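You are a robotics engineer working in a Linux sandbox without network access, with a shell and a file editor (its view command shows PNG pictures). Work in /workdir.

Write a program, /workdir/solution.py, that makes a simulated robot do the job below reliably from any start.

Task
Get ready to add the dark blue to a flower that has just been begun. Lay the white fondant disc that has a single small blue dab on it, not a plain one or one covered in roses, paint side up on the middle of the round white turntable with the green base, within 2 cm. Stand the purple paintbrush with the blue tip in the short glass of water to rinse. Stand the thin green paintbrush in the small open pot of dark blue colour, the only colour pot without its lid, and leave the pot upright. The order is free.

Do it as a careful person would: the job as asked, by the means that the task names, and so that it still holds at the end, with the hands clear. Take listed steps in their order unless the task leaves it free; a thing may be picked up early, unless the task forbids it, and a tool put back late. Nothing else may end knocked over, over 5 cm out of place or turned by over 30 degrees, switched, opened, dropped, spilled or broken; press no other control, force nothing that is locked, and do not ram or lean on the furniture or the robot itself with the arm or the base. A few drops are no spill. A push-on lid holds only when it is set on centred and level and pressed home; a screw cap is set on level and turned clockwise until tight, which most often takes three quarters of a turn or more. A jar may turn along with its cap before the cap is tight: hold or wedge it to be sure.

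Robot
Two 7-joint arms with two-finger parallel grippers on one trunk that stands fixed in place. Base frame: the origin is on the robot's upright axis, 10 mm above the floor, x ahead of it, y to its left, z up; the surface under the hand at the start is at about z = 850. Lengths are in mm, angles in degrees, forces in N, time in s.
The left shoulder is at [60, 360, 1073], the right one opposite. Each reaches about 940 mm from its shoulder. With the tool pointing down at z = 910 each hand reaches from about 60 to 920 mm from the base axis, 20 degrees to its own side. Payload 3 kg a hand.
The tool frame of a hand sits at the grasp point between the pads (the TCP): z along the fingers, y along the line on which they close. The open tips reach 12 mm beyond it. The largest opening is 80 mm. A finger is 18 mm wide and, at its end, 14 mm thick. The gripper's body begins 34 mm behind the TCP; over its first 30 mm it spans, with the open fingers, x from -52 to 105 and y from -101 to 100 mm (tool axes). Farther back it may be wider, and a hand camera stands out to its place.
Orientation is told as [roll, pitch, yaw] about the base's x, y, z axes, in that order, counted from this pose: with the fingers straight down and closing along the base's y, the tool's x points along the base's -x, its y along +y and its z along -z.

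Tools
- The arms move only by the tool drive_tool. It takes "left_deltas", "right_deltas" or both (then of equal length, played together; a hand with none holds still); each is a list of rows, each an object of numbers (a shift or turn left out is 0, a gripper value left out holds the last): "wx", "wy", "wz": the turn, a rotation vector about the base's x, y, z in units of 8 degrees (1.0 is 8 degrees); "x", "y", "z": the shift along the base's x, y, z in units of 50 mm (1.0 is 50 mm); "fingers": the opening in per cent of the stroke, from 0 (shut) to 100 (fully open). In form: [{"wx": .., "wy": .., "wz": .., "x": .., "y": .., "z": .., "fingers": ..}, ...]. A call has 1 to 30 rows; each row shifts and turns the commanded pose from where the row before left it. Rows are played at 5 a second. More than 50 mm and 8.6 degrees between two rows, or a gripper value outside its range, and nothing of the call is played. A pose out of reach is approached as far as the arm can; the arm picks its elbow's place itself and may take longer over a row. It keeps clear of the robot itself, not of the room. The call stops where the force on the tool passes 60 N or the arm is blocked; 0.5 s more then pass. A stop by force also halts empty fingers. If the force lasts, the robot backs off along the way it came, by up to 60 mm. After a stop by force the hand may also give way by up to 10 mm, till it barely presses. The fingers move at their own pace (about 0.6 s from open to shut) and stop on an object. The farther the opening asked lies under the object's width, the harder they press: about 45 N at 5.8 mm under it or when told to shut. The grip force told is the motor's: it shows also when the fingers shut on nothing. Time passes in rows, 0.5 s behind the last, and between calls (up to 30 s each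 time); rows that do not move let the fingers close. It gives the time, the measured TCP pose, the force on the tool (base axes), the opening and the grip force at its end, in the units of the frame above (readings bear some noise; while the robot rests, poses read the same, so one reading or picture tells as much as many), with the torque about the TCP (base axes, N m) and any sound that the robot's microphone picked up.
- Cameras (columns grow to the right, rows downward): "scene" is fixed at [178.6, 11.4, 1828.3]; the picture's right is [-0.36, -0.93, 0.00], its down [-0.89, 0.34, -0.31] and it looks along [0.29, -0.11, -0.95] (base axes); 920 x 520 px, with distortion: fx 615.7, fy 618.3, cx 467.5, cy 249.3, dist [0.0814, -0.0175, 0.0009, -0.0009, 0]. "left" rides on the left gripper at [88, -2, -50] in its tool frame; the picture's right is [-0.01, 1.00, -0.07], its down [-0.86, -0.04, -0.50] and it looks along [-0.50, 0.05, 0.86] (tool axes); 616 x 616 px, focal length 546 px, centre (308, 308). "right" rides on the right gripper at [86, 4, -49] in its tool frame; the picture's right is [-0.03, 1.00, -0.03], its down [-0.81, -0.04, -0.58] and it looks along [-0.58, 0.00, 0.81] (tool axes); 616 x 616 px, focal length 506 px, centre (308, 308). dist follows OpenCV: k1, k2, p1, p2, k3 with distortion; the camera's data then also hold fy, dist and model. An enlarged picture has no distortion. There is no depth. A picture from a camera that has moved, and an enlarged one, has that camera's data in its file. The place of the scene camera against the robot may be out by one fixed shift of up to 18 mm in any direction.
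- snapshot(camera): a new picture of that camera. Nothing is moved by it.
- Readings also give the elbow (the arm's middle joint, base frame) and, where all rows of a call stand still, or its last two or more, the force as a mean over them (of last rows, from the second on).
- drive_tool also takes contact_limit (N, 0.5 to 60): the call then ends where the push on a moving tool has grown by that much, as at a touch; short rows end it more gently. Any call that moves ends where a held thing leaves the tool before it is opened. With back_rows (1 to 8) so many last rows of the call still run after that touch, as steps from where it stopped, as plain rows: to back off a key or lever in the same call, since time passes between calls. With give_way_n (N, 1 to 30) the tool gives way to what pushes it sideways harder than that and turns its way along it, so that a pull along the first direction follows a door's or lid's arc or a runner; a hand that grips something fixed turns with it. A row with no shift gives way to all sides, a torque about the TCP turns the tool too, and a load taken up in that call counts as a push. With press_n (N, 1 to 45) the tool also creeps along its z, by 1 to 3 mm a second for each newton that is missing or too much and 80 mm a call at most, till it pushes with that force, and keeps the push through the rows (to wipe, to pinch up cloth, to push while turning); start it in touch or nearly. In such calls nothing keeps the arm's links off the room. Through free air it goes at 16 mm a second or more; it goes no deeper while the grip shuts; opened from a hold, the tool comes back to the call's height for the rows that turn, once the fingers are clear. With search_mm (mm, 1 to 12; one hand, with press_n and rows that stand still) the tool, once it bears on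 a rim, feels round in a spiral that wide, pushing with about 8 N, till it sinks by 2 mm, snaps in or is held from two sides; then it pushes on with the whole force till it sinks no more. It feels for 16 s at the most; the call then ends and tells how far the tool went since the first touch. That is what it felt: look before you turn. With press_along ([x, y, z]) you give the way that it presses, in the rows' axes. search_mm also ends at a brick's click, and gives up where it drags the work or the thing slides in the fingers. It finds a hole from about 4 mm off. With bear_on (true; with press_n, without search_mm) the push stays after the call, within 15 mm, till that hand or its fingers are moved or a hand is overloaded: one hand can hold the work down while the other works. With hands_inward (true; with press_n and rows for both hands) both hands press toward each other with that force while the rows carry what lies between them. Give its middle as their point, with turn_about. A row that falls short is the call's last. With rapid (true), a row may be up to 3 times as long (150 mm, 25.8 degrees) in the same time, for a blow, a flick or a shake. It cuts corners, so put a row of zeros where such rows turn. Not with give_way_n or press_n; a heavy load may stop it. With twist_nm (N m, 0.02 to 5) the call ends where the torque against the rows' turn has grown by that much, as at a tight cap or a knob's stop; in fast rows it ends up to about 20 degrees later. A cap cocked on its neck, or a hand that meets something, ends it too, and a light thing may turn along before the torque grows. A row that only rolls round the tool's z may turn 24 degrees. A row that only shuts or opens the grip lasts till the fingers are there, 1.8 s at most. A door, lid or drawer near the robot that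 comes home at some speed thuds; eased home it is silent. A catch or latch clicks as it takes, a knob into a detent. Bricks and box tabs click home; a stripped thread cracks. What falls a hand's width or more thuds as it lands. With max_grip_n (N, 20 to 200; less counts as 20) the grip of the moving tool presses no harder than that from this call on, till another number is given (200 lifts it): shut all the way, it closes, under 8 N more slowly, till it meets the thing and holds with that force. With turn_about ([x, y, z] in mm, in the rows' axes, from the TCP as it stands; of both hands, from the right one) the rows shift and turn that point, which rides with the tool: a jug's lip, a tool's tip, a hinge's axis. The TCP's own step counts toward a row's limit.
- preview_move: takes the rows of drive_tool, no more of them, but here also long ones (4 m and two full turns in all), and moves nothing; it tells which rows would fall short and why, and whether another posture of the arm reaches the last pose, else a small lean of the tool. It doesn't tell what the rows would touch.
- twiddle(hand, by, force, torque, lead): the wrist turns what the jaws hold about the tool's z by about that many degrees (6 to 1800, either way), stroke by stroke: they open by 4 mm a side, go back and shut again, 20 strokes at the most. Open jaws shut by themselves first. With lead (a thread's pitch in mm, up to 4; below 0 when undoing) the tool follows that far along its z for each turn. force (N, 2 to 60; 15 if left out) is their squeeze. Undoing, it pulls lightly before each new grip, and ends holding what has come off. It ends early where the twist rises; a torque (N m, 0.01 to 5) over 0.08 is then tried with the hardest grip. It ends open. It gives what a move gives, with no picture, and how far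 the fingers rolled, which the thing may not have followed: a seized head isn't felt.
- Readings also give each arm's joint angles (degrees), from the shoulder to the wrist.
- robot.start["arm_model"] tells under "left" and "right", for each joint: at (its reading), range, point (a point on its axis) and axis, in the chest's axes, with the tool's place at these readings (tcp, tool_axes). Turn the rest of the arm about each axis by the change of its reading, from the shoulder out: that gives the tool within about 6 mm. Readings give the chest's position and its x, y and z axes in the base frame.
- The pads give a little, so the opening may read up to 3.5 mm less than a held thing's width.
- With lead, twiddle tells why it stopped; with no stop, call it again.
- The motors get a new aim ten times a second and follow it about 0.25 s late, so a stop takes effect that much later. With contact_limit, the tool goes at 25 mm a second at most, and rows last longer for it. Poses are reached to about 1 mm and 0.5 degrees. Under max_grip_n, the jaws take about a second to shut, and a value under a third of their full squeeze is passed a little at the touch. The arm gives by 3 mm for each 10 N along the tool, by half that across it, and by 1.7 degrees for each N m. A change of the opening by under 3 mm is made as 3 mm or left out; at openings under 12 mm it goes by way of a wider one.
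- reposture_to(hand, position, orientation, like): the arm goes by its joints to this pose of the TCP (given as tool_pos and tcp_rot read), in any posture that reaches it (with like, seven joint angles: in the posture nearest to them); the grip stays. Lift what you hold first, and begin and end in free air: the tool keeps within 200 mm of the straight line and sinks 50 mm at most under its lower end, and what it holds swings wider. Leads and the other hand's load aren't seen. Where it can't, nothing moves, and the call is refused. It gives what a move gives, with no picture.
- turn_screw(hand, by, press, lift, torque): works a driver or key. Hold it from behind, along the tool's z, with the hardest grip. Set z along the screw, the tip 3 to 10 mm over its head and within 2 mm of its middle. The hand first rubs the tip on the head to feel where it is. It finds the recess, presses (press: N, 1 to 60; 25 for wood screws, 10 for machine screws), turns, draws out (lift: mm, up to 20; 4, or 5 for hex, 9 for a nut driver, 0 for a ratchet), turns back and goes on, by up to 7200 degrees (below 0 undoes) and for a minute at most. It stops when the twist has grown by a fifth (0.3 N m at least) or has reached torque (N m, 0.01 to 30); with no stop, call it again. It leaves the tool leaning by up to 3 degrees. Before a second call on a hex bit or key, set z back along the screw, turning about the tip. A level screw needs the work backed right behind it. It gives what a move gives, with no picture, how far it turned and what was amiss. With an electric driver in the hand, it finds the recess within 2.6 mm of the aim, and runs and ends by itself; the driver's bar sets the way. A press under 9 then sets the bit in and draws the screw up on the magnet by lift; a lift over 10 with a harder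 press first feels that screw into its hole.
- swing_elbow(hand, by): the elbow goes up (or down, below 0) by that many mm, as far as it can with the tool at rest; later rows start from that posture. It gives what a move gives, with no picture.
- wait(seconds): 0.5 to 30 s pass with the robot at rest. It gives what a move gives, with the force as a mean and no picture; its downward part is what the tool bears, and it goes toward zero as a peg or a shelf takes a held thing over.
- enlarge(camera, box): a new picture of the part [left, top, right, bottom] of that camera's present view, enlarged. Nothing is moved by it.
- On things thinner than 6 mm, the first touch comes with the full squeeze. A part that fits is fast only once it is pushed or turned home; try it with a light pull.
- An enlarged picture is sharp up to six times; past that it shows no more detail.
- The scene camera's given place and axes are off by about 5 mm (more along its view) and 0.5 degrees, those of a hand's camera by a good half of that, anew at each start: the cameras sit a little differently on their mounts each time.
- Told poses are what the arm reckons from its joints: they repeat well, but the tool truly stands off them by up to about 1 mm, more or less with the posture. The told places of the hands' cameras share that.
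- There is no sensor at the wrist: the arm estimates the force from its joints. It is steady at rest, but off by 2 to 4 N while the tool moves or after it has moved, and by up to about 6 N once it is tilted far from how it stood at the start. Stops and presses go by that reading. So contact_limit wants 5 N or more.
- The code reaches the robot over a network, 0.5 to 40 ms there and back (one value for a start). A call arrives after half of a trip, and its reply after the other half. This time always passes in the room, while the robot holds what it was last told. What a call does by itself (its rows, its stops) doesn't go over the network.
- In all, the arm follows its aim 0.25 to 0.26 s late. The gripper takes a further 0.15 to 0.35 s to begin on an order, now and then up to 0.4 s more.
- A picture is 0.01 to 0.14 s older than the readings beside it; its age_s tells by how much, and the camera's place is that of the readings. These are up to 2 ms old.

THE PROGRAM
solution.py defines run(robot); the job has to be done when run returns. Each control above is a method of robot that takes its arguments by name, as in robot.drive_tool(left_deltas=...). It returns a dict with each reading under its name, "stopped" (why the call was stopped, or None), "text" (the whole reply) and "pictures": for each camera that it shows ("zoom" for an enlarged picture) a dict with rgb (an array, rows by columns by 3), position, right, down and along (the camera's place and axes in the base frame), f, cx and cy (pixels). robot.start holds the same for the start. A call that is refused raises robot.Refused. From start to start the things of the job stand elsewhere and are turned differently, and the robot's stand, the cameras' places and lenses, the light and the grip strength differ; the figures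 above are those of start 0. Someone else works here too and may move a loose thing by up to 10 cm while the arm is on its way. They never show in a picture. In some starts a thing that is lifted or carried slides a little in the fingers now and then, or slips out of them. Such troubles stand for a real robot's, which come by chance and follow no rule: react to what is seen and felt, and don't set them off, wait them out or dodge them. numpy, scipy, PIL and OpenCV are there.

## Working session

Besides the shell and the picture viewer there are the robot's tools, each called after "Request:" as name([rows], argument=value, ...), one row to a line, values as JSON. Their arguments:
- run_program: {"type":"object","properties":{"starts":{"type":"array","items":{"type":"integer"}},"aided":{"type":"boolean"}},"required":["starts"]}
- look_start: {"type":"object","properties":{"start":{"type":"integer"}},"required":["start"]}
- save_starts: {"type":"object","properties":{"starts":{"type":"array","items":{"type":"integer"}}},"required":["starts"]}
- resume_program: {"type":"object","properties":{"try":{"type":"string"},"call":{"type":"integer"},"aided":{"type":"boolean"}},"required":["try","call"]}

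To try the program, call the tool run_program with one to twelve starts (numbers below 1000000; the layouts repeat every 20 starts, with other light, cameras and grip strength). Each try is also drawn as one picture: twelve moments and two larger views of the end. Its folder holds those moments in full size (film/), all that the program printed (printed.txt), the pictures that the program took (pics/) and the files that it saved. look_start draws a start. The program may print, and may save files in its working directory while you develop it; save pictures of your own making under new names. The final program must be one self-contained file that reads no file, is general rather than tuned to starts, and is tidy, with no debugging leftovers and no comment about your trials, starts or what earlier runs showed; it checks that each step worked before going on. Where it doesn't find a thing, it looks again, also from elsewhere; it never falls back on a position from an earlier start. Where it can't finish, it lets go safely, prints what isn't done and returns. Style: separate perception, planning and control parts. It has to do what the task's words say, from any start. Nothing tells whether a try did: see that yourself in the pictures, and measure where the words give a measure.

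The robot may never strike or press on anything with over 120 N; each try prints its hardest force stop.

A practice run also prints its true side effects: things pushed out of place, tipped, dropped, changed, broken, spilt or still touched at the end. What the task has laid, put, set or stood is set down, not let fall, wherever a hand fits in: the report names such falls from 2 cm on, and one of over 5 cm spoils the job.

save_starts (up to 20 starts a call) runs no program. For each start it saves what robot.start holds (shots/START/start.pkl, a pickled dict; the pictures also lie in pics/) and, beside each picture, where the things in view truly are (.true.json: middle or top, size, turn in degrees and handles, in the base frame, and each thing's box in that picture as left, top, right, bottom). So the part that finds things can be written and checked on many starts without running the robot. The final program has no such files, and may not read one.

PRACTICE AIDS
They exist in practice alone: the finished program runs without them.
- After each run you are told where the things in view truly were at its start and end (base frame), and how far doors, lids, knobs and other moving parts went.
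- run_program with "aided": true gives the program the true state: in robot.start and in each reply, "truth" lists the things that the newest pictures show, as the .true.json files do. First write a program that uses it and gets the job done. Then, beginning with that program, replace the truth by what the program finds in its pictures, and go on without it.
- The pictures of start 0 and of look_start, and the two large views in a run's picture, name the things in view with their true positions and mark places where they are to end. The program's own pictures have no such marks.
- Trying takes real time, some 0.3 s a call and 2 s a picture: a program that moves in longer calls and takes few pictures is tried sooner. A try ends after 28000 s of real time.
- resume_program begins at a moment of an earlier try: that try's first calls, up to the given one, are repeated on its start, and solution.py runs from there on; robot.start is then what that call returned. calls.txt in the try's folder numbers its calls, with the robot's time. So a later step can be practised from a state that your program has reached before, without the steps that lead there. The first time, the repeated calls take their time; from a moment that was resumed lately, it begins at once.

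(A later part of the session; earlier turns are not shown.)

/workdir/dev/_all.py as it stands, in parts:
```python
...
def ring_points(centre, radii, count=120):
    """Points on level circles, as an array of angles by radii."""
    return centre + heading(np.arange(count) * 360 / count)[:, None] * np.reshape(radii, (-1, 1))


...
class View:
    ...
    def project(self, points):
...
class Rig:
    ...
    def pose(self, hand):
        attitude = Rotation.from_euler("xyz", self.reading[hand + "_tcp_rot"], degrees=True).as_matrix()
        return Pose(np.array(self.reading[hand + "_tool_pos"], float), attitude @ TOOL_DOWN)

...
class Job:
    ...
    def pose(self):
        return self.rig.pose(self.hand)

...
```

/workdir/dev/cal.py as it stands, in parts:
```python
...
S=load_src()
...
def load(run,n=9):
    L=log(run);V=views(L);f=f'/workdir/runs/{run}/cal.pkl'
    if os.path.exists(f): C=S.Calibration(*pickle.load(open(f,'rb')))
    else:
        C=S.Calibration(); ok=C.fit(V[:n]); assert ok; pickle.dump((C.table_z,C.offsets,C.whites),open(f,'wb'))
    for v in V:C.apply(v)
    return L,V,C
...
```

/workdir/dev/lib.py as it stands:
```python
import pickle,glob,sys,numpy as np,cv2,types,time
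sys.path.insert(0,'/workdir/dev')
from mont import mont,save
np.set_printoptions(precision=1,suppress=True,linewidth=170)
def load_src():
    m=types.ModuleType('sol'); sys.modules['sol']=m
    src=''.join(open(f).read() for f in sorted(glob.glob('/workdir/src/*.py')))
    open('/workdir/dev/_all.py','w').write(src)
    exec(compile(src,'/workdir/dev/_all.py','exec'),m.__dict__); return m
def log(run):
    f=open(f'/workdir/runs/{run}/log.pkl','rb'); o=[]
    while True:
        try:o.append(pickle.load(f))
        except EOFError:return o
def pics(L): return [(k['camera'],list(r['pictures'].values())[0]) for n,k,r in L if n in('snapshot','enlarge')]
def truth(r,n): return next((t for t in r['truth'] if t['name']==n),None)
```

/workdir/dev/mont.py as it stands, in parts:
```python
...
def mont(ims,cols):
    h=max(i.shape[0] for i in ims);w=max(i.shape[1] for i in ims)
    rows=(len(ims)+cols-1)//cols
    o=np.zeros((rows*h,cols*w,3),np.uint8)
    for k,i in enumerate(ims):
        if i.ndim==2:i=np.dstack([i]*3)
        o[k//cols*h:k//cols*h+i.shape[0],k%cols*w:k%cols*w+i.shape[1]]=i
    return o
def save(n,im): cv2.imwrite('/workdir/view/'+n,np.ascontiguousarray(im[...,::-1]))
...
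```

```bash
cd /workdir/dev && cat > /tmp/a.py <<'E'
import sys; sys.path.insert(0,'/workdir/dev')
from cal import *
for run,ii in (('012_start4',(111,114,115)),('012_start5',(106,109,110))):
    L=log(run)
    for i in ii:
        n,k,r=L[i]
        print(run,i,{a:b for a,b in k.items() if 'deltas' not in a})
        if i==ii[1]:
            for row in k['left_deltas']: print('   ',{a:round(b*(50 if a in 'xyz' else 8),2) for a,b in row.items()})
            print(r['text'][:900])
        print('  rot',r['left_tcp_rot'],'pos',r['left_tool_pos'],'J',r['left_joint angles'], 'M', r['left_moment'])
print(L[0][2]['arm_model']['left']['range'])
E
python3 /tmp/a.py
```

```text
012_start4 111 {'contact_limit': 9.0}
  rot [0.0, -45.9, -179.9] pos [309.1, 182.0, 961.7] J [50.9, -6.0, -26.5, 143.2, 15.5, 85.0, -161.8] M [0.05, -0.08, 0.2]
012_start4 114 {'contact_limit': 9.0}
    {'x': -1.06, 'y': -0.0, 'z': -1.29, 'wx': 0.0, 'wy': -0.06, 'wz': -0.01}
    {'x': -2.12, 'y': -0.0, 'z': -2.59, 'wx': 0.0, 'wy': -0.11, 'wz': -0.02}
    {'x': -2.12, 'y': -0.0, 'z': -2.59, 'wx': 0.0, 'wy': -0.11, 'wz': -0.02}
    {'x': -2.12, 'y': -0.0, 'z': -2.59, 'wx': 0.0, 'wy': -0.11, 'wz': -0.02}
    {'x': -2.12, 'y': -0.0, 'z': -2.59, 'wx': 0.0, 'wy': -0.11, 'wz': -0.02}
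    {'x': -2.12, 'y': -0.0, 'z': -2.59, 'wx': 0.0, 'wy': -0.11, 'wz': -0.02}
    {'x': -1.06, 'y': -0.0, 'z': -1.29, 'wx': 0.0, 'wy': -0.06, 'wz': -0.01}
    {}
clock: 198.3
left_tool_pos: [299.1, 181.1, 949.7]
left_tcp_rot: [0.1, -45.2, 180.0]
left_contact_force: [-0.6, 1.5, 2.0]
left_moment: [-0.04, -0.11, 0.15]
left_gripper_width: 6.1
left_finger_force: 49.8
left_joint angles: [51.1, -6.4, -25.8, 145.7, 15.9, 82.1, -161.8]
left_elbow: [112.0, 352.9, 1394.9]
right_tool_pos: [300.9, -359.7, 1233.0]
right_tcp_rot: [0.0, 0.4, -0.1]
right_contact_force: [0.5, 0.5, -1.7]
right_moment: [0.08, 0.12, 0.07]
right_gripper_width: 18.4
right_finger_force: 0.1
right_joint angles: [-3.0, -56.6, 1.6, 140.1, 1.4, 96.8, -1.9]
right_elbow: [-158.1, -346.0, 1316.1]
left joints allow a turn about the tool's z of: [40.0, -280.0]
chest position: [0.0, -0.1, 1073.0]
chest axes: [[1.0, 0.0, 0.0], [0.0, 1.0, 0.0], [0.0, 0.0, 1.0]]
stopped in row 8 (left hand): the force on the tool changed by as much as was asked; the commanded pose now lies on the row's line, as far 
  rot [0.1, -45.2, 180.0] pos [299.1, 181.1, 949.7] J [51.1, -6.4, -25.8, 145.7, 15.9, 82.1, -161.8] M [-0.04, -0.11, 0.15]
012_start4 115 {}
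  rot [-0.4, -48.1, -179.6] pos [299.2, 182.8, 1020.2] J [49.8, -12.5, -25.2, 140.7, 14.6, 94.7, -157.2] M [-0.01, -0.07, -0.03]
012_start5 106 {'contact_limit': 9.0}
  rot [0.3, -38.1, 179.8] pos [367.3, 248.3, 959.8] J [45.4, -6.1, -30.7, 141.4, 6.9, 80.8, -167.6] M [0.1, 0.27, -0.13]
012_start5 109 {'contact_limit': 9.0}
    {'x': -1.17, 'y': -0.02, 'z': -1.55, 'wx': 0.02, 'wy': 0.29, 'wz': 0.0}
    {'x': -2.34, 'y': -0.03, 'z': -3.09, 'wx': 0.05, 'wy': 0.58, 'wz': 0.0}
    {'x': -2.34, 'y': -0.03, 'z': -3.09, 'wx': 0.05, 'wy': 0.58, 'wz': 0.0}
    {'x': -2.34, 'y': -0.03, 'z': -3.09, 'wx': 0.05, 'wy': 0.58, 'wz': 0.0}
    {'x': -2.34, 'y': -0.03, 'z': -3.09, 'wx': 0.05, 'wy': 0.58, 'wz': 0.0}
    {'x': -1.17, 'y': -0.02, 'z': -1.55, 'wx': 0.02, 'wy': 0.29, 'wz': 0.0}
    {}
clock: 193.4
left_tool_pos: [358.5, 248.0, 947.6]
left_tcp_rot: [-0.1, -40.3, -180.0]
left_contact_force: [-1.4, -0.6, -1.9]
left_moment: [0.11, 0.0, -0.02]
left_gripper_width: 6.0
left_finger_force: 67.5
left_joint angles: [45.4, -4.3, -30.5, 142.1, 7.9, 80.8, -168.3]
left_elbow: [122.9, 356.1, 1393.0]
right_tool_pos: [299.9, -360.5, 1232.9]
right_tcp_rot: [0.3, 0.0, 0.1]
right_contact_force: [-1.9, 0.2, 1.2]
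right_moment: [-0.01, -0.43, -0.2]
right_gripper_width: 17.7
right_finger_force: 0.2
right_joint angles: [15.4, -58.0, -8.4, 140.4, -6.8, 97.2, 10.0]
right_elbow: [-153.9, -431.0, 1310.0]
left joints allow a turn about the tool's z of: [40.0, -280.0]
chest position: [0.0, -0.1, 1073.1]
chest axes: [[1.0, 0.0, -0.0001], [0.0, 1.0, 0.0001], [0.0001, -0.0001, 1.0]]
stopped in row 7 (left hand): the force on the tool changed by as much as was asked; the commanded pose now lies on the r
  rot [-0.1, -40.3, -180.0] pos [358.5, 248.0, 947.6] J [45.4, -4.3, -30.5, 142.1, 7.9, 80.8, -168.3] M [0.11, 0.0, -0.02]
012_start5 110 {}
  rot [-0.6, -40.0, -179.3] pos [355.8, 247.1, 1021.6] J [44.4, -13.2, -28.7, 138.4, 5.3, 91.5, -162.7] M [-0.05, 0.21, 0.03]
[[-164.0, 164.0], [-99.0, 99.0], [-164.0, 164.0], [6.0, 174.0], [-164.0, 164.0], [-33.0, 179.0], [-209.0, 119.0]]
```

```bash
cd /workdir/runs && grep -n "trace_in_hand\|grip_brush\|ring \|RAISED" 012_start4/out.txt | sed -n 1,60p | cut -c1-170; echo; grep -n "trace_in_hand\|grip_brush\|ring \|RAISED" 012_start5/out.txt | sed -n 1,45p | cut -c1-170
```

```text
4:  #26   ring dabbed disc ([-5.1, 2.2], 0.33)
5:  #26 62.8 offset_in_sight RAISED the dabbed disc is not under the hand
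9:  #34   ring dabbed disc ([-0.4, -0.6], 0.98)
11:  #36   ring dabbed disc ([-0.1, -0.4], 0.99)
13:  #40   ring dabbed disc ([-0.2, -0.2], 0.95)
17:  #45   ring turntable ([-1.2, -0.9], 0.97)
19:  #47   ring turntable ([-0.8, -1.0], 0.96)
29:  #68 127.3 trace_in_hand(purple brush[3) -> Trace(2.0,None)
30:  #68 127.3 grip_brush(purple brush[3) -> [purple brush[32.5, 0.0, 39.1] way[0.81, 0.0, 0.58] s1.37,Trace(0.0,None)]
32:  #72 132.9 trace_in_hand(purple brush[3) -> Trace(1.0,None)
34:  #74 137.1 trace_in_hand(purple brush[3) -> Trace(0.75,None)
35:  #76   ring water glass None
37:  #77 139.3 trace_in_hand(purple brush[3) -> Trace(0.5,None)
38:  #79   ring water glass ([0.3, 0.2], 1.0)
50:  #100 178.0 trace_in_hand(green brush[9.) -> Trace(0.0,27.75)
51:  #100 178.0 grip_brush(green brush[9.) -> [green brush[9.1, 0.0, 16.9] way[0.93, -0.0, 0.37] s1.30,Trace(0.0,27.75)]
53:  #104 182.9 trace_in_hand(green brush[9.) -> Trace(0.0,27.5)
55:  #107 190.9 trace_in_hand(green brush[9.) -> Trace(1.0,28.75)
56:  #109   ring open colour pot None
58:  #110 192.9 trace_in_hand(green brush[9.) -> Trace(1.25,28.75)
59:  #112   ring open colour pot ([-1.9, -1.6], 1.0)
61:  #113 196.1 trace_in_hand(green brush[9.) -> Trace(0.75,34.0)
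63:  #149 277.8 locate RAISED the open colour pot is nowhere to be seen
65:  #152 287.0 set_aside RAISED stopped in row 6 (left hand): the force on the tool changed by as much as was asked; the commanded pose now lies on the row's line, as fa
66:  #159 301.7 set_aside RAISED the fingers met something on the way down
67:  #166 316.4 set_aside RAISED the fingers met something on the way down
68:  #173 330.6 set_aside RAISED the fingers met something on the way down
69:  #180 347.2 set_aside RAISED the fingers met something on the way down
70:  #187 364.7 set_aside RAISED the fingers met something on the way down
71:  #194 379.1 set_aside RAISED the fingers met something on the way down
74:  #204 405.8 set_aside RAISED the fingers met something on the way down
75:  #211 421.6 set_aside RAISED the fingers met something on the way down
76:  #219 444.4 set_aside RAISED the fingers met something on the way down
77:  #227 470.5 set_aside RAISED the fingers met something on the way down
78:  #235 492.5 set_aside RAISED the fingers met something on the way down
79:  #242 509.6 set_aside RAISED the fingers met something on the way down
86:  #312 643.5 locate RAISED the open colour pot is nowhere to be seen

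4:  #26   ring dabbed disc ([-0.6, -0.7], 0.99)
6:  #28   ring dabbed disc ([0.2, -0.3], 0.85)
8:  #32   ring dabbed disc ([-2.3, 1.4], 0.93)
12:  #40   ring turntable ([-0.2, -0.5], 1.0)
14:  #42   ring turntable ([-0.3, -0.6], 1.0)
24:  #63 119.2 trace_in_hand(purple brush[2) -> Trace(-1.0,26.25)
25:  #63 119.2 grip_brush(purple brush[2) -> [purple brush[22.9, 0.0, 26.2] way[0.87, -0.0, 0.5] s1.36,Trace(0.0,27.25)]
27:  #67 124.8 trace_in_hand(purple brush[2) -> Trace(0.0,27.25)
29:  #69 131.4 trace_in_hand(purple brush[2) -> Trace(0.5,27.75)
30:  #71   ring water glass None
32:  #72 133.4 trace_in_hand(purple brush[2) -> Trace(0.0,27.25)
33:  #74   ring water glass ([-0.2, 3.0], 0.97)
45:  #95 172.4 trace_in_hand(green brush[7.) -> Trace(0.0,27.25)
46:  #95 172.4 grip_brush(green brush[7.) -> [green brush[7.2, 0.0, 16.7] way[0.87, -0.0, 0.5] s1.32,Trace(0.0,27.25)]
48:  #99 177.8 trace_in_hand(green brush[7.) -> Trace(0.0,27.25)
50:  #102 185.8 trace_in_hand(green brush[7.) -> Trace(0.0,27.25)
51:  #104   ring open colour pot ([0.8, 0.5], 1.0)
53:  #105 188.0 trace_in_hand(green brush[7.) -> Trace(0.0,27.25)
54:  #107   ring open colour pot ([-0.0, 0.7], 0.97)
56:  #108 191.3 trace_in_hand(green brush[7.) -> Trace(0.0,33.25)
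59:  #148 277.5 trace_in_hand(green brush[7.) -> Trace(-8.0,15.25)
60:  #148 277.5 choose_delivery RAISED the green brush has to be taken in another way
65:  #159 312.3 choose_grasp RAISED there is no clear way to take the green brush
73:  #236 473.5 locate RAISED the green brush is nowhere to be seen
```

```bash
cd /workdir && cat dev/cal.py dev/lib.py | head -80; cat src/20_view.py src/30_find.py
```

```text
from lib import *
S=load_src()
def tool(r,h): return S.Pose(np.array(r[h+'_tool_pos']),S.Rotation.from_euler('xyz',r[h+'_tcp_rot'],degrees=True).as_matrix()@S.TOOL_DOWN)
def views(L):
    o=[];last=L[0][2]
    for i,(n,k,r) in enumerate(L):
        if 'left_tool_pos' in r: last=r
        if n in('snapshot','enlarge'):
            c=k['camera'];p=list(r['pictures'].values())[0]
            v=S.View(c,p) if c=='scene' else S.View(c,p,tool(last,c),last[c+'_gripper_width'])
            v.reply=r; v.call=i; v.last=last; o.append(v)
    return o
import os
def load(run,n=9):
    L=log(run);V=views(L);f=f'/workdir/runs/{run}/cal.pkl'
    if os.path.exists(f): C=S.Calibration(*pickle.load(open(f,'rb')))
    else:
        C=S.Calibration(); ok=C.fit(V[:n]); assert ok; pickle.dump((C.table_z,C.offsets,C.whites),open(f,'wb'))
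    for v in V:C.apply(v)
    return L,V,C
R5=[f'005_start{s}' for s in (29,31,35,37,23,26)]
if __name__=='__main__':
    for run in R5:
        t=time.time();L,V,C=load(run)
        print(run,round(time.time()-t,1),round(C.table_z,2),truth(L[0][2],'water glass')['foot_top_z'],{k:v.round(1) for k,v in C.offsets.items()})
        C2=S.Calibration();C2.fit(V[:1]+V[5:]); print('    ',round(C2.table_z,2),C2.offsets['left'].round(1),C2.offsets['right'].round(1))
import pickle,glob,sys,numpy as np,cv2,types,time
sys.path.insert(0,'/workdir/dev')
from mont import mont,save
np.set_printoptions(precision=1,suppress=True,linewidth=170)
def load_src():
    m=types.ModuleType('sol'); sys.modules['sol']=m
    src=''.join(open(f).read() for f in sorted(glob.glob('/workdir/src/*.py')))
    open('/workdir/dev/_all.py','w').write(src)
    exec(compile(src,'/workdir/dev/_all.py','exec'),m.__dict__); return m
def log(run):
    f=open(f'/workdir/runs/{run}/log.pkl','rb'); o=[]
    while True:
        try:o.append(pickle.load(f))
        except EOFError:return o
def pics(L): return [(k['camera'],list(r['pictures'].values())[0]) for n,k,r in L if n in('snapshot','enlarge')]
def truth(r,n): return next((t for t in r['truth'] if t['name']==n),None)

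# =============================================================================
# Perception: pictures and calibration
# =============================================================================

@dataclass
class Grid:
    """A level raster in the base frame: rows run along x, columns along y."""
    x: tuple
    y: tuple
    cell: float

    @classmethod
    def around(cls, point, reach, cell):
        return cls((point[0] - reach, point[0] + reach), (point[1] - reach, point[1] + reach), cell)

    @property
    def shape(self):
        return tuple(int((high - low) / self.cell) + 1 for low, high in (self.x, self.y))

    def place(self, row, column, z):
        x, y = self.x[0] + row * self.cell, self.y[0] + column * self.cell
        return np.stack(np.broadcast_arrays(x, y, z), -1).astype(float)

    def points(self, z):
        return self.place(*np.indices(self.shape), z)


WORK_AREA = Grid((210, 930), (-580, 540), 1.25)
ROUGH_TABLE_Z = 855.0


class View:
    """One picture, its camera's place, and which of its pixels the fingers leave free."""

    def __init__(self, camera, picture, tool=None, opening=None):
        self.camera = camera
        self.tool = tool
        self.rgb = np.asarray(picture["rgb"], np.float32) + 4.0
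        self.light = np.log(self.rgb.mean(2))
        axes = np.column_stack([picture["right"], picture["down"], picture["along"]])
        self.told = Pose(np.array(picture["position"], float), Rotation.from_matrix(axes).as_matrix())
        self.pose = self.told
        self.focal = np.array([picture["f"], picture.get("fy", picture["f"])], float)
        self.middle = np.array([picture["cx"], picture["cy"]], float) - 0.5
        self.distortion = np.array(picture.get("dist", np.zeros(5)), float)
        self.white = np.ones(3, np.float32)
        self.free = np.ones(self.light.shape, np.float32)
        if tool is not None:
            for box in finger_boxes(opening):
                self.hide(tool.to_base(box_corners(np.array(box) + [-3, 3])))

    def hide(self, points):
        hull = cv2.convexHull(np.clip(self.project(points), -5000, 5000).astype(np.int32))
        cv2.fillConvexPoly(self.free, hull, 0.0)

    def correct(self, offset):
        """Shift (first three numbers) and turn (last three) the camera in its own axes."""
        self.pose = self.told @ Pose(offset[:3], turn(offset[3:]))

    def project(self, points):
        local = self.pose.to_local(points)
        flat = local[..., :2] / np.maximum(local[..., 2:], 1.0)
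        if self.distortion.any():
            k1, k2, p1, p2, k3 = self.distortion
            r2 = np.minimum((flat ** 2).sum(-1, keepdims=True), 2.0)
            tangential = np.array([p2, p1])
            flat = flat * (1 + r2 * (k1 + r2 * (k2 + r2 * k3)) + 2 * flat @ tangential[:, None]) + r2 * tangential
        return flat * self.focal + self.middle

    def rays(self, pixels):
        flat = (np.reshape(pixels, (-1, 2)) - self.middle) / self.focal
        if self.distortion.any():
            flat = cv2.undistortPoints(flat[:, None], np.eye(3), self.distortion)[:, 0]
        return unit(np.column_stack([flat, np.ones(len(flat))]) @ self.pose.axes.T)

    def on_plane(self, pixels, z):
        rays = self.rays(pixels)
        return self.pose.origin + rays * ((z - self.pose.origin[2]) / rays[:, 2:])

    def sample(self, image, points):
        """The image's values at a 2-D array of points, and where these are in view."""
        pixels = np.clip(self.project(points), -99, 9999).astype(np.float32)
        values = cv2.remap(image, pixels, None, cv2.INTER_LINEAR, borderMode=cv2.BORDER_REPLICATE)
        return values, cv2.remap(self.free, pixels, None, cv2.INTER_LINEAR) > 0.99

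    def sees(self, points):
        return self.sample(self.free, np.reshape(points, (1, -1, 3)))[1][0]

    def footprint(self, z, cell):
        """The part of the work area at that height which this view takes in."""
        spots = replace(WORK_AREA, cell=20).points(z).reshape(-1, 3)
        spots = spots[self.sees(spots)]
        if not len(spots):
            return Grid.around(self.pose.origin, 100, cell)
        low, high = spots.min(0) - 40, spots.max(0) + 40
        return Grid((low[0], high[0]), (low[1], high[1]), cell)

    def pixel_size(self, point):
        return self.pose.to_local(point)[2] / self.focal[0]

    @cached_property
    def tint(self):
        """Red and blue against green, as logarithms; zero is the colour of the table."""
        logs = np.log(cv2.GaussianBlur(self.rgb, (0, 0), 0.8) / self.white)
        return logs[..., [0, 2]] - logs[..., [1]]


def blurred(image, sigma):
    return cv2.GaussianBlur(image, (0, 0), sigma)


def shrunk(mask, cells):
    return cv2.erode(mask.astype(np.uint8), np.ones((2 * cells + 1,) * 2, np.uint8)) > 0


def peak_offset(before, at, after):
    """Where a parabola through three equally spaced values peaks, from the middle one."""
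    return np.clip(0.5 * (before - after) / np.minimum(before - 2 * at + after, -1e-9), -1, 1)


def match_table(views, table_z, search):
    """Pixels that show the same spot of the table's pattern, for every pair of views."""
    grid = replace(WORK_AREA, cell=1.5)
    half, reach = 16, int(search / grid.cell)
    plans = []
    for view in views:
        light, seen = view.sample(view.light, grid.points(table_z))
        plans.append((blurred(light, 0.8) - blurred(light, 6), shrunk(seen, half)))
    edge = half + reach
    spots = list(itertools.product(*(range(edge, size - edge, 24) for size in grid.shape)))
    matches = []
    for a, b in itertools.combinations(range(len(views)), 2):
        found = []
        for row, column in spots:
            if not (plans[a][1][row, column] and plans[b][1][row, column]):
                continue
            patch = plans[a][0][row - half:row + half + 1, column - half:column + half + 1]
            window = plans[b][0][row - edge:row + edge + 1, column - edge:column + edge + 1]
            fit = cv2.matchTemplate(window, patch, cv2.TM_CCOEFF_NORMED)
            r, c = np.unravel_index(fit.argmax(), fit.shape)
            if fit[r, c] > 0.85 and 0 < r < 2 * reach and 0 < c < 2 * reach:
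                found.append((row, column, row + r - reach + peak_offset(*fit[r - 1:r + 2, c]),
                              column + c - reach + peak_offset(*fit[r, c - 1:c + 2])))
        if found:
            cells = np.array(found).T
            matches.append((views[a], views[a].project(grid.place(*cells[:2], table_z)),
                            views[b], views[b].project(grid.place(*cells[2:], table_z))))
    return matches


@dataclass
class Calibration:
    """The table's height, and each camera's true seat and colour cast."""
    table_z: float = ROUGH_TABLE_Z
    offsets: dict = field(default_factory=dict)
    whites: dict = field(default_factory=dict)

    def apply(self, view):
        view.correct(self.offsets.get(view.camera, np.zeros(6)))
        view.white = self.whites.get(view.camera, view.white)
        return view

    def fit(self, views):
        """Adjust until the table's pattern agrees in all views; tell whether it then does."""
        cameras = sorted({view.camera for view in views})
        spread = np.concatenate([[15] * 3 + [1] * 3 if name == "scene" else [3, 3, 6] + [0.5] * 3 for name in cameras])

        def misses(values, matches):
            self.table_z = values[0]
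            self.offsets = dict(zip(cameras, values[1:].reshape(-1, 6)))
            for view in views:
                self.apply(view)
            gaps = [(a.on_plane(in_a, self.table_z) - b.on_plane(in_b, self.table_z))[:, :2].ravel()
                    for a, in_a, b, in_b in matches]
            return np.concatenate(gaps + [0.3 * values[1:] / spread])

        values = np.r_[self.table_z, np.zeros(len(spread))]
        misses(values, [])
        for search, tolerance in ((42, 3.0), (9, 0.5), (5, 0.25)):
            matches = match_table(views, self.table_z, search)
            values = optimize.least_squares(misses, values, args=(matches,), loss="cauchy", f_scale=tolerance,
                                            x_scale=np.r_[10, spread], max_nfev=40).x
            left_over = np.abs(misses(values, matches))
        spots = replace(WORK_AREA, x=(350, 750), y=(-400, 400), cell=5).points(self.table_z)
        for name in cameras:
            samples = [view.sample(view.rgb, spots) for view in views if view.camera == name]
            colours = np.concatenate([rgb[seen] for rgb, seen in samples])
            self.whites[name] = np.median(colours / colours[:, 1:2], 0)
        for view in views:
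            self.apply(view)
        return len(left_over) > 200 and np.median(left_over) < 0.8


# =============================================================================
# Perception: finding things
# =============================================================================

def colour_strength(tint, hue):
    """How strongly each pixel shows that hue."""
    along = tint[..., 0] * float(cos(hue)) + tint[..., 1] * float(sin(hue))
    aside = tint[..., 1] * float(cos(hue)) - tint[..., 0] * float(sin(hue))
    return along - np.abs(aside)


def best_peaks(score, spacing, least, count):
    rows, columns = np.nonzero((score == ndimage.maximum_filter(score, spacing)) & (score > least))
    order = np.argsort(-score[rows, columns])[:count]
    return list(zip(rows[order], columns[order]))


def correlate(image, kernel):
    return cv2.filter2D(image.astype(np.float32), -1, kernel.astype(np.float32), borderType=cv2.BORDER_CONSTANT)


def ring_candidates(view, kind, table_z, count):
    """Places round which edges run in a circle of this kind's size, at this kind's height."""
    z = table_z + kind.height
    grid = view.footprint(z, 1.25)
    light, seen = view.sample(blurred(view.light, 0.8), grid.points(z))
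    seen = shrunk(seen, 2)
    along_x, along_y = np.gradient(light - blurred(light, 4))
    slope = (along_x + 1j * along_y) * seen
    edges = slope ** 2 / (np.abs(slope) ** 2 + 0.02 ** 2)
    steps = np.arange(-int(kind.radius / grid.cell) - 6, int(kind.radius / grid.cell) + 7) * grid.cell
    spokes = steps[:, None] + 1j * steps
    ring = np.exp(-0.5 * ((np.abs(spokes) - kind.radius) / (0.6 + 0.015 * kind.radius)) ** 2)
    ring /= ring.sum()
    wanted = ring * np.exp(2j * np.angle(spokes))
    score = correlate(edges.real, wanted.real) + correlate(edges.imag, wanted.imag)
    score /= np.maximum(correlate(seen, ring), 0.6)
    return [grid.place(*peak, z) for peak in best_peaks(score, 15, 0.1, count)]


def fit_ring(view, kind, centre, reach=3.0, least_seen=0.55):
    """The kind's circle near a guess.  Its score is the share of it, in view, that shows clearly."""
    step, band = 0.2, 6.0
    radii = np.arange(max(1.0, kind.radius - band - reach), kind.radius + band + reach, step)
    light, seen = view.sample(view.light, ring_points(centre, radii, 480))
    light = light.reshape(120, 4, -1).mean(1)
    seen = ndimage.minimum_filter1d(seen.reshape(120, 4, -1).all(1), 7, axis=1)
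    sigma = max(0.3, 0.8 * view.pixel_size(centre)) / step
    if kind is GLASS:
        response = ndimage.gaussian_filter1d(light - light.mean(), max(sigma, 0.9 / step), axis=1, order=2)
    elif kind is POT:
        response = ndimage.gaussian_filter1d(np.exp(1.5 * light), sigma, axis=1, order=1)
        response *= np.where(radii < kind.radius + reach + 1, 1.0, 0.5)
    else:
        response = ndimage.gaussian_filter1d(light, sigma, axis=1, order=1)
        response = np.maximum(-response, 0.7 * response)
    usable = seen[:, np.abs(radii - kind.radius) < 1.5].all(1)
    if usable.mean() < least_seen:
        return None
    response = (np.maximum(response, 0) * seen)[usable]
    response /= response.max(1, keepdims=True) + 1e-9
    spokes = heading((np.arange(120)[usable] + 0.375) * 3)[:, :2]

    def trace(circles):
        """Where each spoke meets each circle (shift in x, shift in y, radius)."""
        along = circles[..., :2] @ spokes.T
        aside = (circles[..., :2] ** 2).sum(-1, keepdims=True) - along ** 2
        return along + np.sqrt(np.maximum(circles[..., 2:] ** 2 - aside, 0))

    tolerance = 1.8 if kind.radius > 30 else 1.0
    shifts = np.arange(-reach, reach + 0.1, 0.5)
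    circles = np.array(list(itertools.product(shifts, shifts, kind.radius * np.linspace(0.95, 1.05, 9))))
    columns = np.clip(np.rint((trace(circles) - radii[0]) / step).astype(int), 0, len(radii) - 1)
    votes = ndimage.gaussian_filter1d(response ** 2, 0.4 * tolerance / step, axis=1)
    circle = circles[votes[np.arange(len(spokes)), columns].sum(1).argmax()]
    near = response * (np.abs(radii - trace(circle)[:, None]) < tolerance)
    edge, clear = radii[near.argmax(1)], near.max(1) > 0.9
    circle = optimize.least_squares(lambda c: np.r_[(trace(c) - edge)[clear], 2 * (c[2] - kind.radius)], circle).x
    return Round(kind, centre + [circle[0], circle[1], 0], clear.mean())


def surface(view, centre, radii):
    """The usual tint of a round patch, and how mottled it is."""
    grid = Grid.around(centre, radii[1] + 6, 1.0)
    points = grid.points(centre[2])
    tint, seen = view.sample(view.tint, points)
    light = view.sample(view.light, points)[0]
    inside = shrunk(seen, 3) & (radii[0] <= level_gap(points, centre)) & (level_gap(points, centre) < radii[1])
    if inside.sum() < 50:
        return np.zeros(2), np.inf
    return np.median(tint[inside], 0), np.median(np.abs(blurred(light, 1.5) - blurred(light, 4))[inside])


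def clear_rings(view, kind, table_z, count):
    rings = [fit_ring(view, kind, centre) for centre in ring_candidates(view, kind, table_z, count)]
    return [ring for ring in rings if ring and ring.score > 0.6]


def find_turntables(view, table_z):
    return [ring for ring in clear_rings(view, TURNTABLE, table_z, 3)
            if surface(view, ring.centre, (42, 72))[1] < 0.012]


def find_glasses(view, table_z):
    """Dark rims with bluish water under them."""
    found = []
    for ring in clear_rings(view, GLASS, table_z, 4):
        red, blue = surface(view, ring.centre - 0.45 * GLASS.height * UP, (0, 25))[0]
        if 0.015 < blue - red < 0.25 and ring.score > 0.68:
            found.append(ring)
    return found


def has_single_dab(view, centre):
    """Whether the disc there bears one small blue spot and no other colour."""
    grid = Grid.around(centre, DISC.radius, 0.5)
    points = grid.points(centre[2])
    tint, seen = view.sample(view.tint, points)
    inside = seen & (level_gap(points, centre) < DISC.radius - 3)
    tint = (tint - np.median(tint[inside], 0)) * inside[..., None]
    labels, _ = ndimage.label(colour_strength(tint, BLUE) > 0.2)
    dab = np.bincount(labels.ravel(), minlength=2)[1:].max() * grid.cell ** 2
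    coloured = (np.linalg.norm(tint, axis=2) > 0.3).sum() * grid.cell ** 2
    return 25 < dab < 170 and coloured < 1.3 * dab + 15


def find_discs(view, table_z):
    """Smooth white discs lying at that height, the dabbed one and others."""
    found = []
    for ring in clear_rings(view, DISC, table_z, 8):
        (red, blue), mottle = surface(view, ring.centre, (0, 26))
        if mottle < 0.013 and -0.01 < red - blue < 0.2:
            found.append(ring if has_single_dab(view, ring.centre) else replace(ring, kind=PLAIN_DISC))
    return found


def holds_dark_colour(view, pot):
    light, seen = view.sample(view.light, ring_points(pot.centre, np.r_[np.sqrt(np.arange(8, 140, 12)), POT.radius + 1]))
    return seen.mean() > 0.6 and np.median(light[:, -1]) - np.percentile(light[:, :-1], 20) > 1.2


def find_pots(view, table_z):
    """Near-black spots in a white ring."""
    z = table_z + POT.height
    grid = view.footprint(z, 1.25)
    light, seen = view.sample(view.light, grid.points(z - 6))
    spot = cv2.getStructuringElement(cv2.MORPH_ELLIPSE, (29, 29))
    hollow = blurred(cv2.morphologyEx(light, cv2.MORPH_BLACKHAT, spot) * seen, 5)
    pots = [fit_ring(view, POT, grid.place(*peak, z), reach=7) for peak in best_peaks(hollow, 21, 0.5, 5)]
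    pots = [fit_ring(view, POT, pot.centre, reach=1) for pot in pots if pot]
    return [pot for pot in pots if pot and pot.score > 0.73 and holds_dark_colour(view, pot)]


def strip(view, image, origin, way, across, along, aside):
    """The image straightened along a line: rows run along it, columns across."""
    return view.sample(image, origin + along[:, None, None] * way + aside[:, None] * across)


def read_brush(view, kind, middle, way):
    """The brush that lies near a level line, if there is one, with the end that bears the bristles."""
    along, aside = np.arange(-130, 130, 0.5), np.arange(-9, 9.1, 0.5)
    core, flank = np.abs(aside) < 2.6, np.abs(aside) > 5.4
    for _ in range(3):
        across = np.cross(UP, way)
        tint, seen = strip(view, view.tint, middle, way, across, along, aside)
        tint = tint - ndimage.uniform_filter1d(np.median(tint[:, flank], 1, keepdims=True), 15, axis=0)
        colour = np.maximum(colour_strength(tint, kind.hue), 0) * seen
        profile = colour[:, core].mean(1)
        least = max(0.06, 0.45 * np.percentile(profile, 75))
        runs, count = ndimage.label(ndimage.binary_closing(ndimage.median_filter(profile, 5) > least, np.ones(20)))
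        if not count:
            return None
        handle = runs == 1 + np.bincount(runs)[1:].argmax()
        ends = along[handle][[0, -1]]
        if np.ptp(ends) < 30:
            return None
        weights = colour[handle] ** 2 + 1e-9
        slope, offset = np.polyfit(along[handle], weights @ aside / weights.sum(1), 1, w=profile[handle] + 1e-3)
        middle = middle + ends.mean() * way + (offset + slope * ends.mean()) * across
        way = unit(way + slope * across)
    hue = bearing(np.median(tint[handle][:, core], (0, 1)))
    if abs(np.ptp(ends) / kind.handle - 1) > 0.09 or abs(wrap(hue - kind.hue)) > 15:
        return None
    light = strip(view, view.light, middle, way, across, along, aside)[0]
    detail = np.abs(light - ndimage.gaussian_filter1d(light, 3, axis=1))[:, np.abs(aside) < 4].mean(1)
    bristle = ndimage.uniform_filter1d(colour_strength(tint, kind.bristle_hue), 8, axis=0)
    bristle = bristle[:, core].max(1) - np.maximum(bristle[:, flank].max(1), 0)
    signs = []
    for beyond in (ends[0] - along, along - ends[1]):
        ferrule, tuft = (4 < beyond) & (beyond < 22), np.abs(beyond - kind.head + 6) < 5
        if not seen[(0 < beyond) & (beyond < 6)][:, core].all():
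            return None
        in_view = seen[tuft][:, core].all()
        signs.append(in_view * (min(bristle[tuft].max(), 0.3) + min(2 * detail[ferrule].mean(), 0.1)))
    if max(signs) < 0.09 or min(signs) < -0.06 or np.ptp(signs) < 0.06:
        return None
    way = way if signs[1] > signs[0] else -way
    return Brush(kind, middle + way * np.ptp(ends) / 2, way, min(1.0, np.ptp(signs) / 0.3))


def find_brushes(view, kind, table_z):
    """Brushes of that kind lying flat at that height."""
    z = table_z + BRUSH_RADIUS
    grid = view.footprint(z, 1.0)
    tint, seen = view.sample(view.tint, grid.points(z))
    colour = blurred(colour_strength(tint, kind.hue), 1)
    thin = cv2.morphologyEx(colour, cv2.MORPH_TOPHAT, np.ones((15, 15), np.uint8))
    labels, _ = ndimage.label(seen & (thin > 0.12) & (colour > 0.08))
    areas = np.bincount(labels.ravel())[1:]
    found = []
    for label in 1 + np.argsort(-areas)[:min(8, (areas > 120).sum())]:
        points = grid.place(*np.nonzero(labels == label), z)
        spread, ways = np.linalg.eigh(np.cov(points.T))
        if spread[2] > 8 ** 2 and spread[1] < 6 ** 2:
            brush = read_brush(view, kind, points.mean(0), ways[:, 2])
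            if brush and not any(brush.same_as(other, 10) for other in found):
                found.append(brush)
    return found


def find(view, kind, table_z):
    """All things of a kind in one view, the clearest first."""
    if isinstance(kind, BrushKind):
        found = find_brushes(view, kind, table_z)
    else:
        finders = {DISC: find_discs, PLAIN_DISC: find_discs, TURNTABLE: find_turntables,
                   GLASS: find_glasses, POT: find_pots}
        found = [thing for thing in finders[kind](view, table_z) if thing.kind is kind]
    return sorted(found, key=lambda thing: -thing.score)


def find_in_all(views, kind, table_z):
    """All things of a kind in several views, each from its best view; the best attested first."""
    sightings = [(thing.score / np.sqrt(view.pixel_size(thing.centre)), thing)
                 for view in views for thing in find(view, kind, table_z)]
    groups = []
    for weight, thing in sorted(sightings, key=lambda sighting: -sighting[0]):
        group = next((group for group in groups if group.same_as(thing, 8)), None)
        if group:
            group.score += weight
        else:
            groups.append(replace(thing, score=weight))
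    return sorted(groups, key=lambda thing: -thing.score)


def relief(views, table_z):
    """Points on whatever rises from the table, and points of bare table, by where views agree."""
    grid = replace(WORK_AREA, cell=2.0)
    heights = np.r_[0, 4, np.arange(8, 90, 3)]
    smooth = [blurred(view.light, 0.9) for view in views]
    agreement = []
    for height in heights:
        points = grid.points(table_z + height)
        total, squares, count = (np.zeros(grid.shape, np.float32) for _ in range(3))
        for view, image in zip(views, smooth):
            light, seen = view.sample(image, points)
            seen = shrunk(seen, 3)
            detail = light - blurred(light, 2)
            detail *= seen / np.sqrt(blurred(detail ** 2, 3) + 0.008 ** 2)
            total, squares, count = total + detail, squares + detail ** 2, count + seen
        agreement.append(blurred(total ** 2 - squares, 3) / (blurred(count * (count - 1), 3) + 1.5))
    agreement = np.array(agreement)
    best, top = agreement.max(0), heights[agreement.argmax(0)]
    raised = shrunk((best > 0.45) & (best > agreement[:2].max(0) + 0.2), 1)
    bare = (blurred(agreement[0], 5) > 0.35) & ~raised
    sparse = np.zeros(grid.shape, bool)
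    sparse[::3, ::3] = True
    tops = grid.place(*np.indices(grid.shape), table_z + ndimage.median_filter(top, 3))
    return tops[raised & sparse], grid.points(table_z)[bare & sparse]
```

```bash
cd /workdir; cd runs; for d in 012_*; do echo $d; grep "trace_in_hand\|ring water\|ring open\|RAISED the water" $d/out.txt | sed -e 's/^ *//' -e 's/trace_in_hand(\(.\)[^)]*) -> Trace/\1/' -e 's/ [0-9]*\.[0-9] / /' | cut -c1-70 | tr '\n' ';'; echo; done; cat ../dev/mont.py ../dev/ed.py
```

```text
012_start17
#63 p(-1.75,None);#67 p(0.0,None);#69 p(-0.25,None);#71   ring water glass None;#72 p(0.0,None);#74   ring water glass ([2.3, 2.0], 0.31);#74 check_rim RAISED the water glass is not where it was;#78 p(1.75,None);#80 p(2.0,None);#82   ring water glass None;#83 p(1.75,None);#85   ring water glass ([2.3, 1.1], 0.32);#85 check_rim RAISED the water glass is not where it was;#107 p(1.0,28.25);#111 p(-0.25,26.75);#113 p(0.5,27.5);#115   ring water glass None;#116 p(-0.5,27.0);#118   ring water glass ([-0.1, 2.6], 1.0);#138 g(0.5,27.75);#142 g(1.25,28.25);#145 g(1.25,28.25);#147   ring open colour pot None;#148 g(1.0,28.25);#150   ring open colour pot ([1.2, -0.6], 1.0);#151 g(1.25,None);#153   ring open colour pot ([0.4, -0.1], 1.0);
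012_start2
#83 p(-0.25,27.0);#87 p(1.0,28.5);#89 p(0.75,28.0);#91   ring water glass None;#92 p(0.75,27.75);#94   ring water glass ([-2.3, 3.6], 0.86);#115 g(-0.25,27.0);#119 g(0.5,27.75);#121 g(-0.25,27.25);#123   ring open colour pot None;#124 g(0.5,27.25);#126   ring open colour pot ([0.0, 0.5], 1.0);#127 g(0.25,None);#129   ring open colour pot ([-0.1, -0.2], 0.99);
012_start3
#72 g(-0.5,27.0);#76 g(1.75,29.0);#78 g(1.0,28.5);#80   ring open colour pot ([-1.2, -0.7], 1.0);#81 g(1.5,28.75);#83   ring open colour pot ([-2.0, -1.4], 1.0);#84 g(1.0,None);#86   ring open colour pot ([0.5, -0.1], 0.95);#107 p(1.5,None);#111 p(0.5,None);#114 p(0.75,None);#116   ring water glass None;#117 p(0.75,None);#119   ring water glass ([-2.6, 1.9], 0.87);
012_start4
#68 p(2.0,None);#72 p(1.0,None);#74 p(0.75,None);#76   ring water glass None;#77 p(0.5,None);#79   ring water glass ([0.3, 0.2], 1.0);#100 g(0.0,27.75);#104 g(0.0,27.5);#107 g(1.0,28.75);#109   ring open colour pot None;#110 g(1.25,28.75);#112   ring open colour pot ([-1.9, -1.6], 1.0);#113 g(0.75,34.0);
012_start5
#63 p(-1.0,26.25);#67 p(0.0,27.25);#69 p(0.5,27.75);#71   ring water glass None;#72 p(0.0,27.25);#74   ring water glass ([-0.2, 3.0], 0.97);#95 g(0.0,27.25);#99 g(0.0,27.25);#102 g(0.0,27.25);#104   ring open colour pot ([0.8, 0.5], 1.0);#105 g(0.0,27.25);#107   ring open colour pot ([-0.0, 0.7], 0.97);#108 g(0.0,33.25);#148 g(-8.0,15.25);
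012_start6
#60 p(1.0,None);#64 p(0.0,None);#67 p(1.25,None);#69   ring water glass None;#70 p(0.75,None);#72   ring water glass ([-2.4, 4.2], 0.5);#72 check_rim RAISED the water glass is not where it was;#76 p(1.0,None);#78 p(2.5,None);#80   ring water glass None;#81 p(2.5,None);#83   ring water glass ([0.9, 4.2], 0.59);#104 g(-0.25,None);#108 g(0.5,None);#110 g(0.5,None);#112   ring open colour pot None;#113 g(0.5,None);#115   ring open colour pot ([0.9, 0.8], 1.0);#116 g(0.5,None);#118   ring open colour pot ([1.1, 0.3], 1.0);
import pickle,numpy as np,cv2,sys
def mont(ims,cols):
    h=max(i.shape[0] for i in ims);w=max(i.shape[1] for i in ims)
    rows=(len(ims)+cols-1)//cols
    o=np.zeros((rows*h,cols*w,3),np.uint8)
    for k,i in enumerate(ims):
        if i.ndim==2:i=np.dstack([i]*3)
        o[k//cols*h:k//cols*h+i.shape[0],k%cols*w:k%cols*w+i.shape[1]]=i
    return o
def save(n,im): cv2.imwrite('/workdir/view/'+n,np.ascontiguousarray(im[...,::-1]))
if __name__=='__main__':
  for g in range(4):
    ims=[]
    for s in range(g*6,min(20,g*6+6)):
        d=pickle.load(open(f'shots/{s}/start.pkl','rb'))
        im=np.array(d['pictures']['scene']['rgb']).copy()
        cv2.putText(im,str(s),(10,500),0,1,(255,0,0),2)
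        ims.append(im)
    save(f'sc{g}.png',mont(ims,2))
def sub(f,*pairs):
    f='/workdir/src/'+f;s=open(f).read()
    for a,b in pairs:
        assert s.count(a)==1,(f,a,s.count(a))
        s=s.replace(a,b)
    open(f,'w').write(s)
def between(f,a,b,new):
    f='/workdir/src/'+f;s=open(f).read();i=s.index(a);j=s.index(b,i) if b else len(s);open(f,'w').write(s[:i]+new+s[j:])
```

```bash
cd /workdir/dev && cat > /tmp/a.py <<'E'
import sys; sys.path.insert(0,'/workdir/dev')
from cal import *
ims=[]
for run,ii in (('012_start17',(71,74)),('012_start6',(69,72)),('012_start2',(91,94))):
    L,V,C=load(run)
    for v in V:
        if v.call in ii:
            im=np.clip(v.rgb-4,0,255).astype(np.uint8).copy()
            g=None
            for j in range(v.call,0,-1):
                g=truth(L[j][2],'water glass') if L[j][2].get('truth') else None
                if g:break
            c=np.array(g['centre']);c[2]=g['foot_top_z'][1]
            for p in v.project(S.ring_points(c,33.7,60)[:,0]): cv2.circle(im,tuple(int(x) for x in np.clip(p,-999,999)),1,(255,0,0),-1)
            print(run,v.call,g['centre'],g['foot_top_z'],g.get('size'),C.table_z,v.pose.origin-c)
            ims.append(im)
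save('a.png',cv2.resize(mont([ims[i] for i in (0,2,4,1,3,5)],3),None,fx=.8,fy=.8,interpolation=cv2.INTER_AREA))
E
python3 /tmp/a.py
```

```text
012_start17 71 [706.0, -124.0, 891.0] [851.0, 931.0] [70.0, 68.0, 80.0] 851.4418142918635 [-5.  18.7 46. ]
012_start17 74 [706.0, -124.0, 891.0] [851.0, 931.0] [70.0, 68.0, 80.0] 851.4418142918635 [-12.5  57.2 -37.6]
012_start6 69 [610.0, -42.0, 907.0] [867.0, 947.0] [70.0, 68.0, 80.0] 868.8939646209883 [ 17.4 -32.8  72.9]
012_start6 72 [610.0, -42.0, 907.0] [867.0, 947.0] [70.0, 68.0, 80.0] 868.8939646209883 [ 36.4 -65.8 -11.8]
012_start2 91 [657.0, -221.0, 892.0] [852.0, 932.0] [70.0, 68.0, 80.0] 853.4287867246289 [-36.2  27.8 100.5]
012_start2 94 [657.0, -221.0, 892.0] [852.0, 932.0] [70.0, 68.0, 80.0] 853.4287867246289 [-65.2  53.6  18.2]
```

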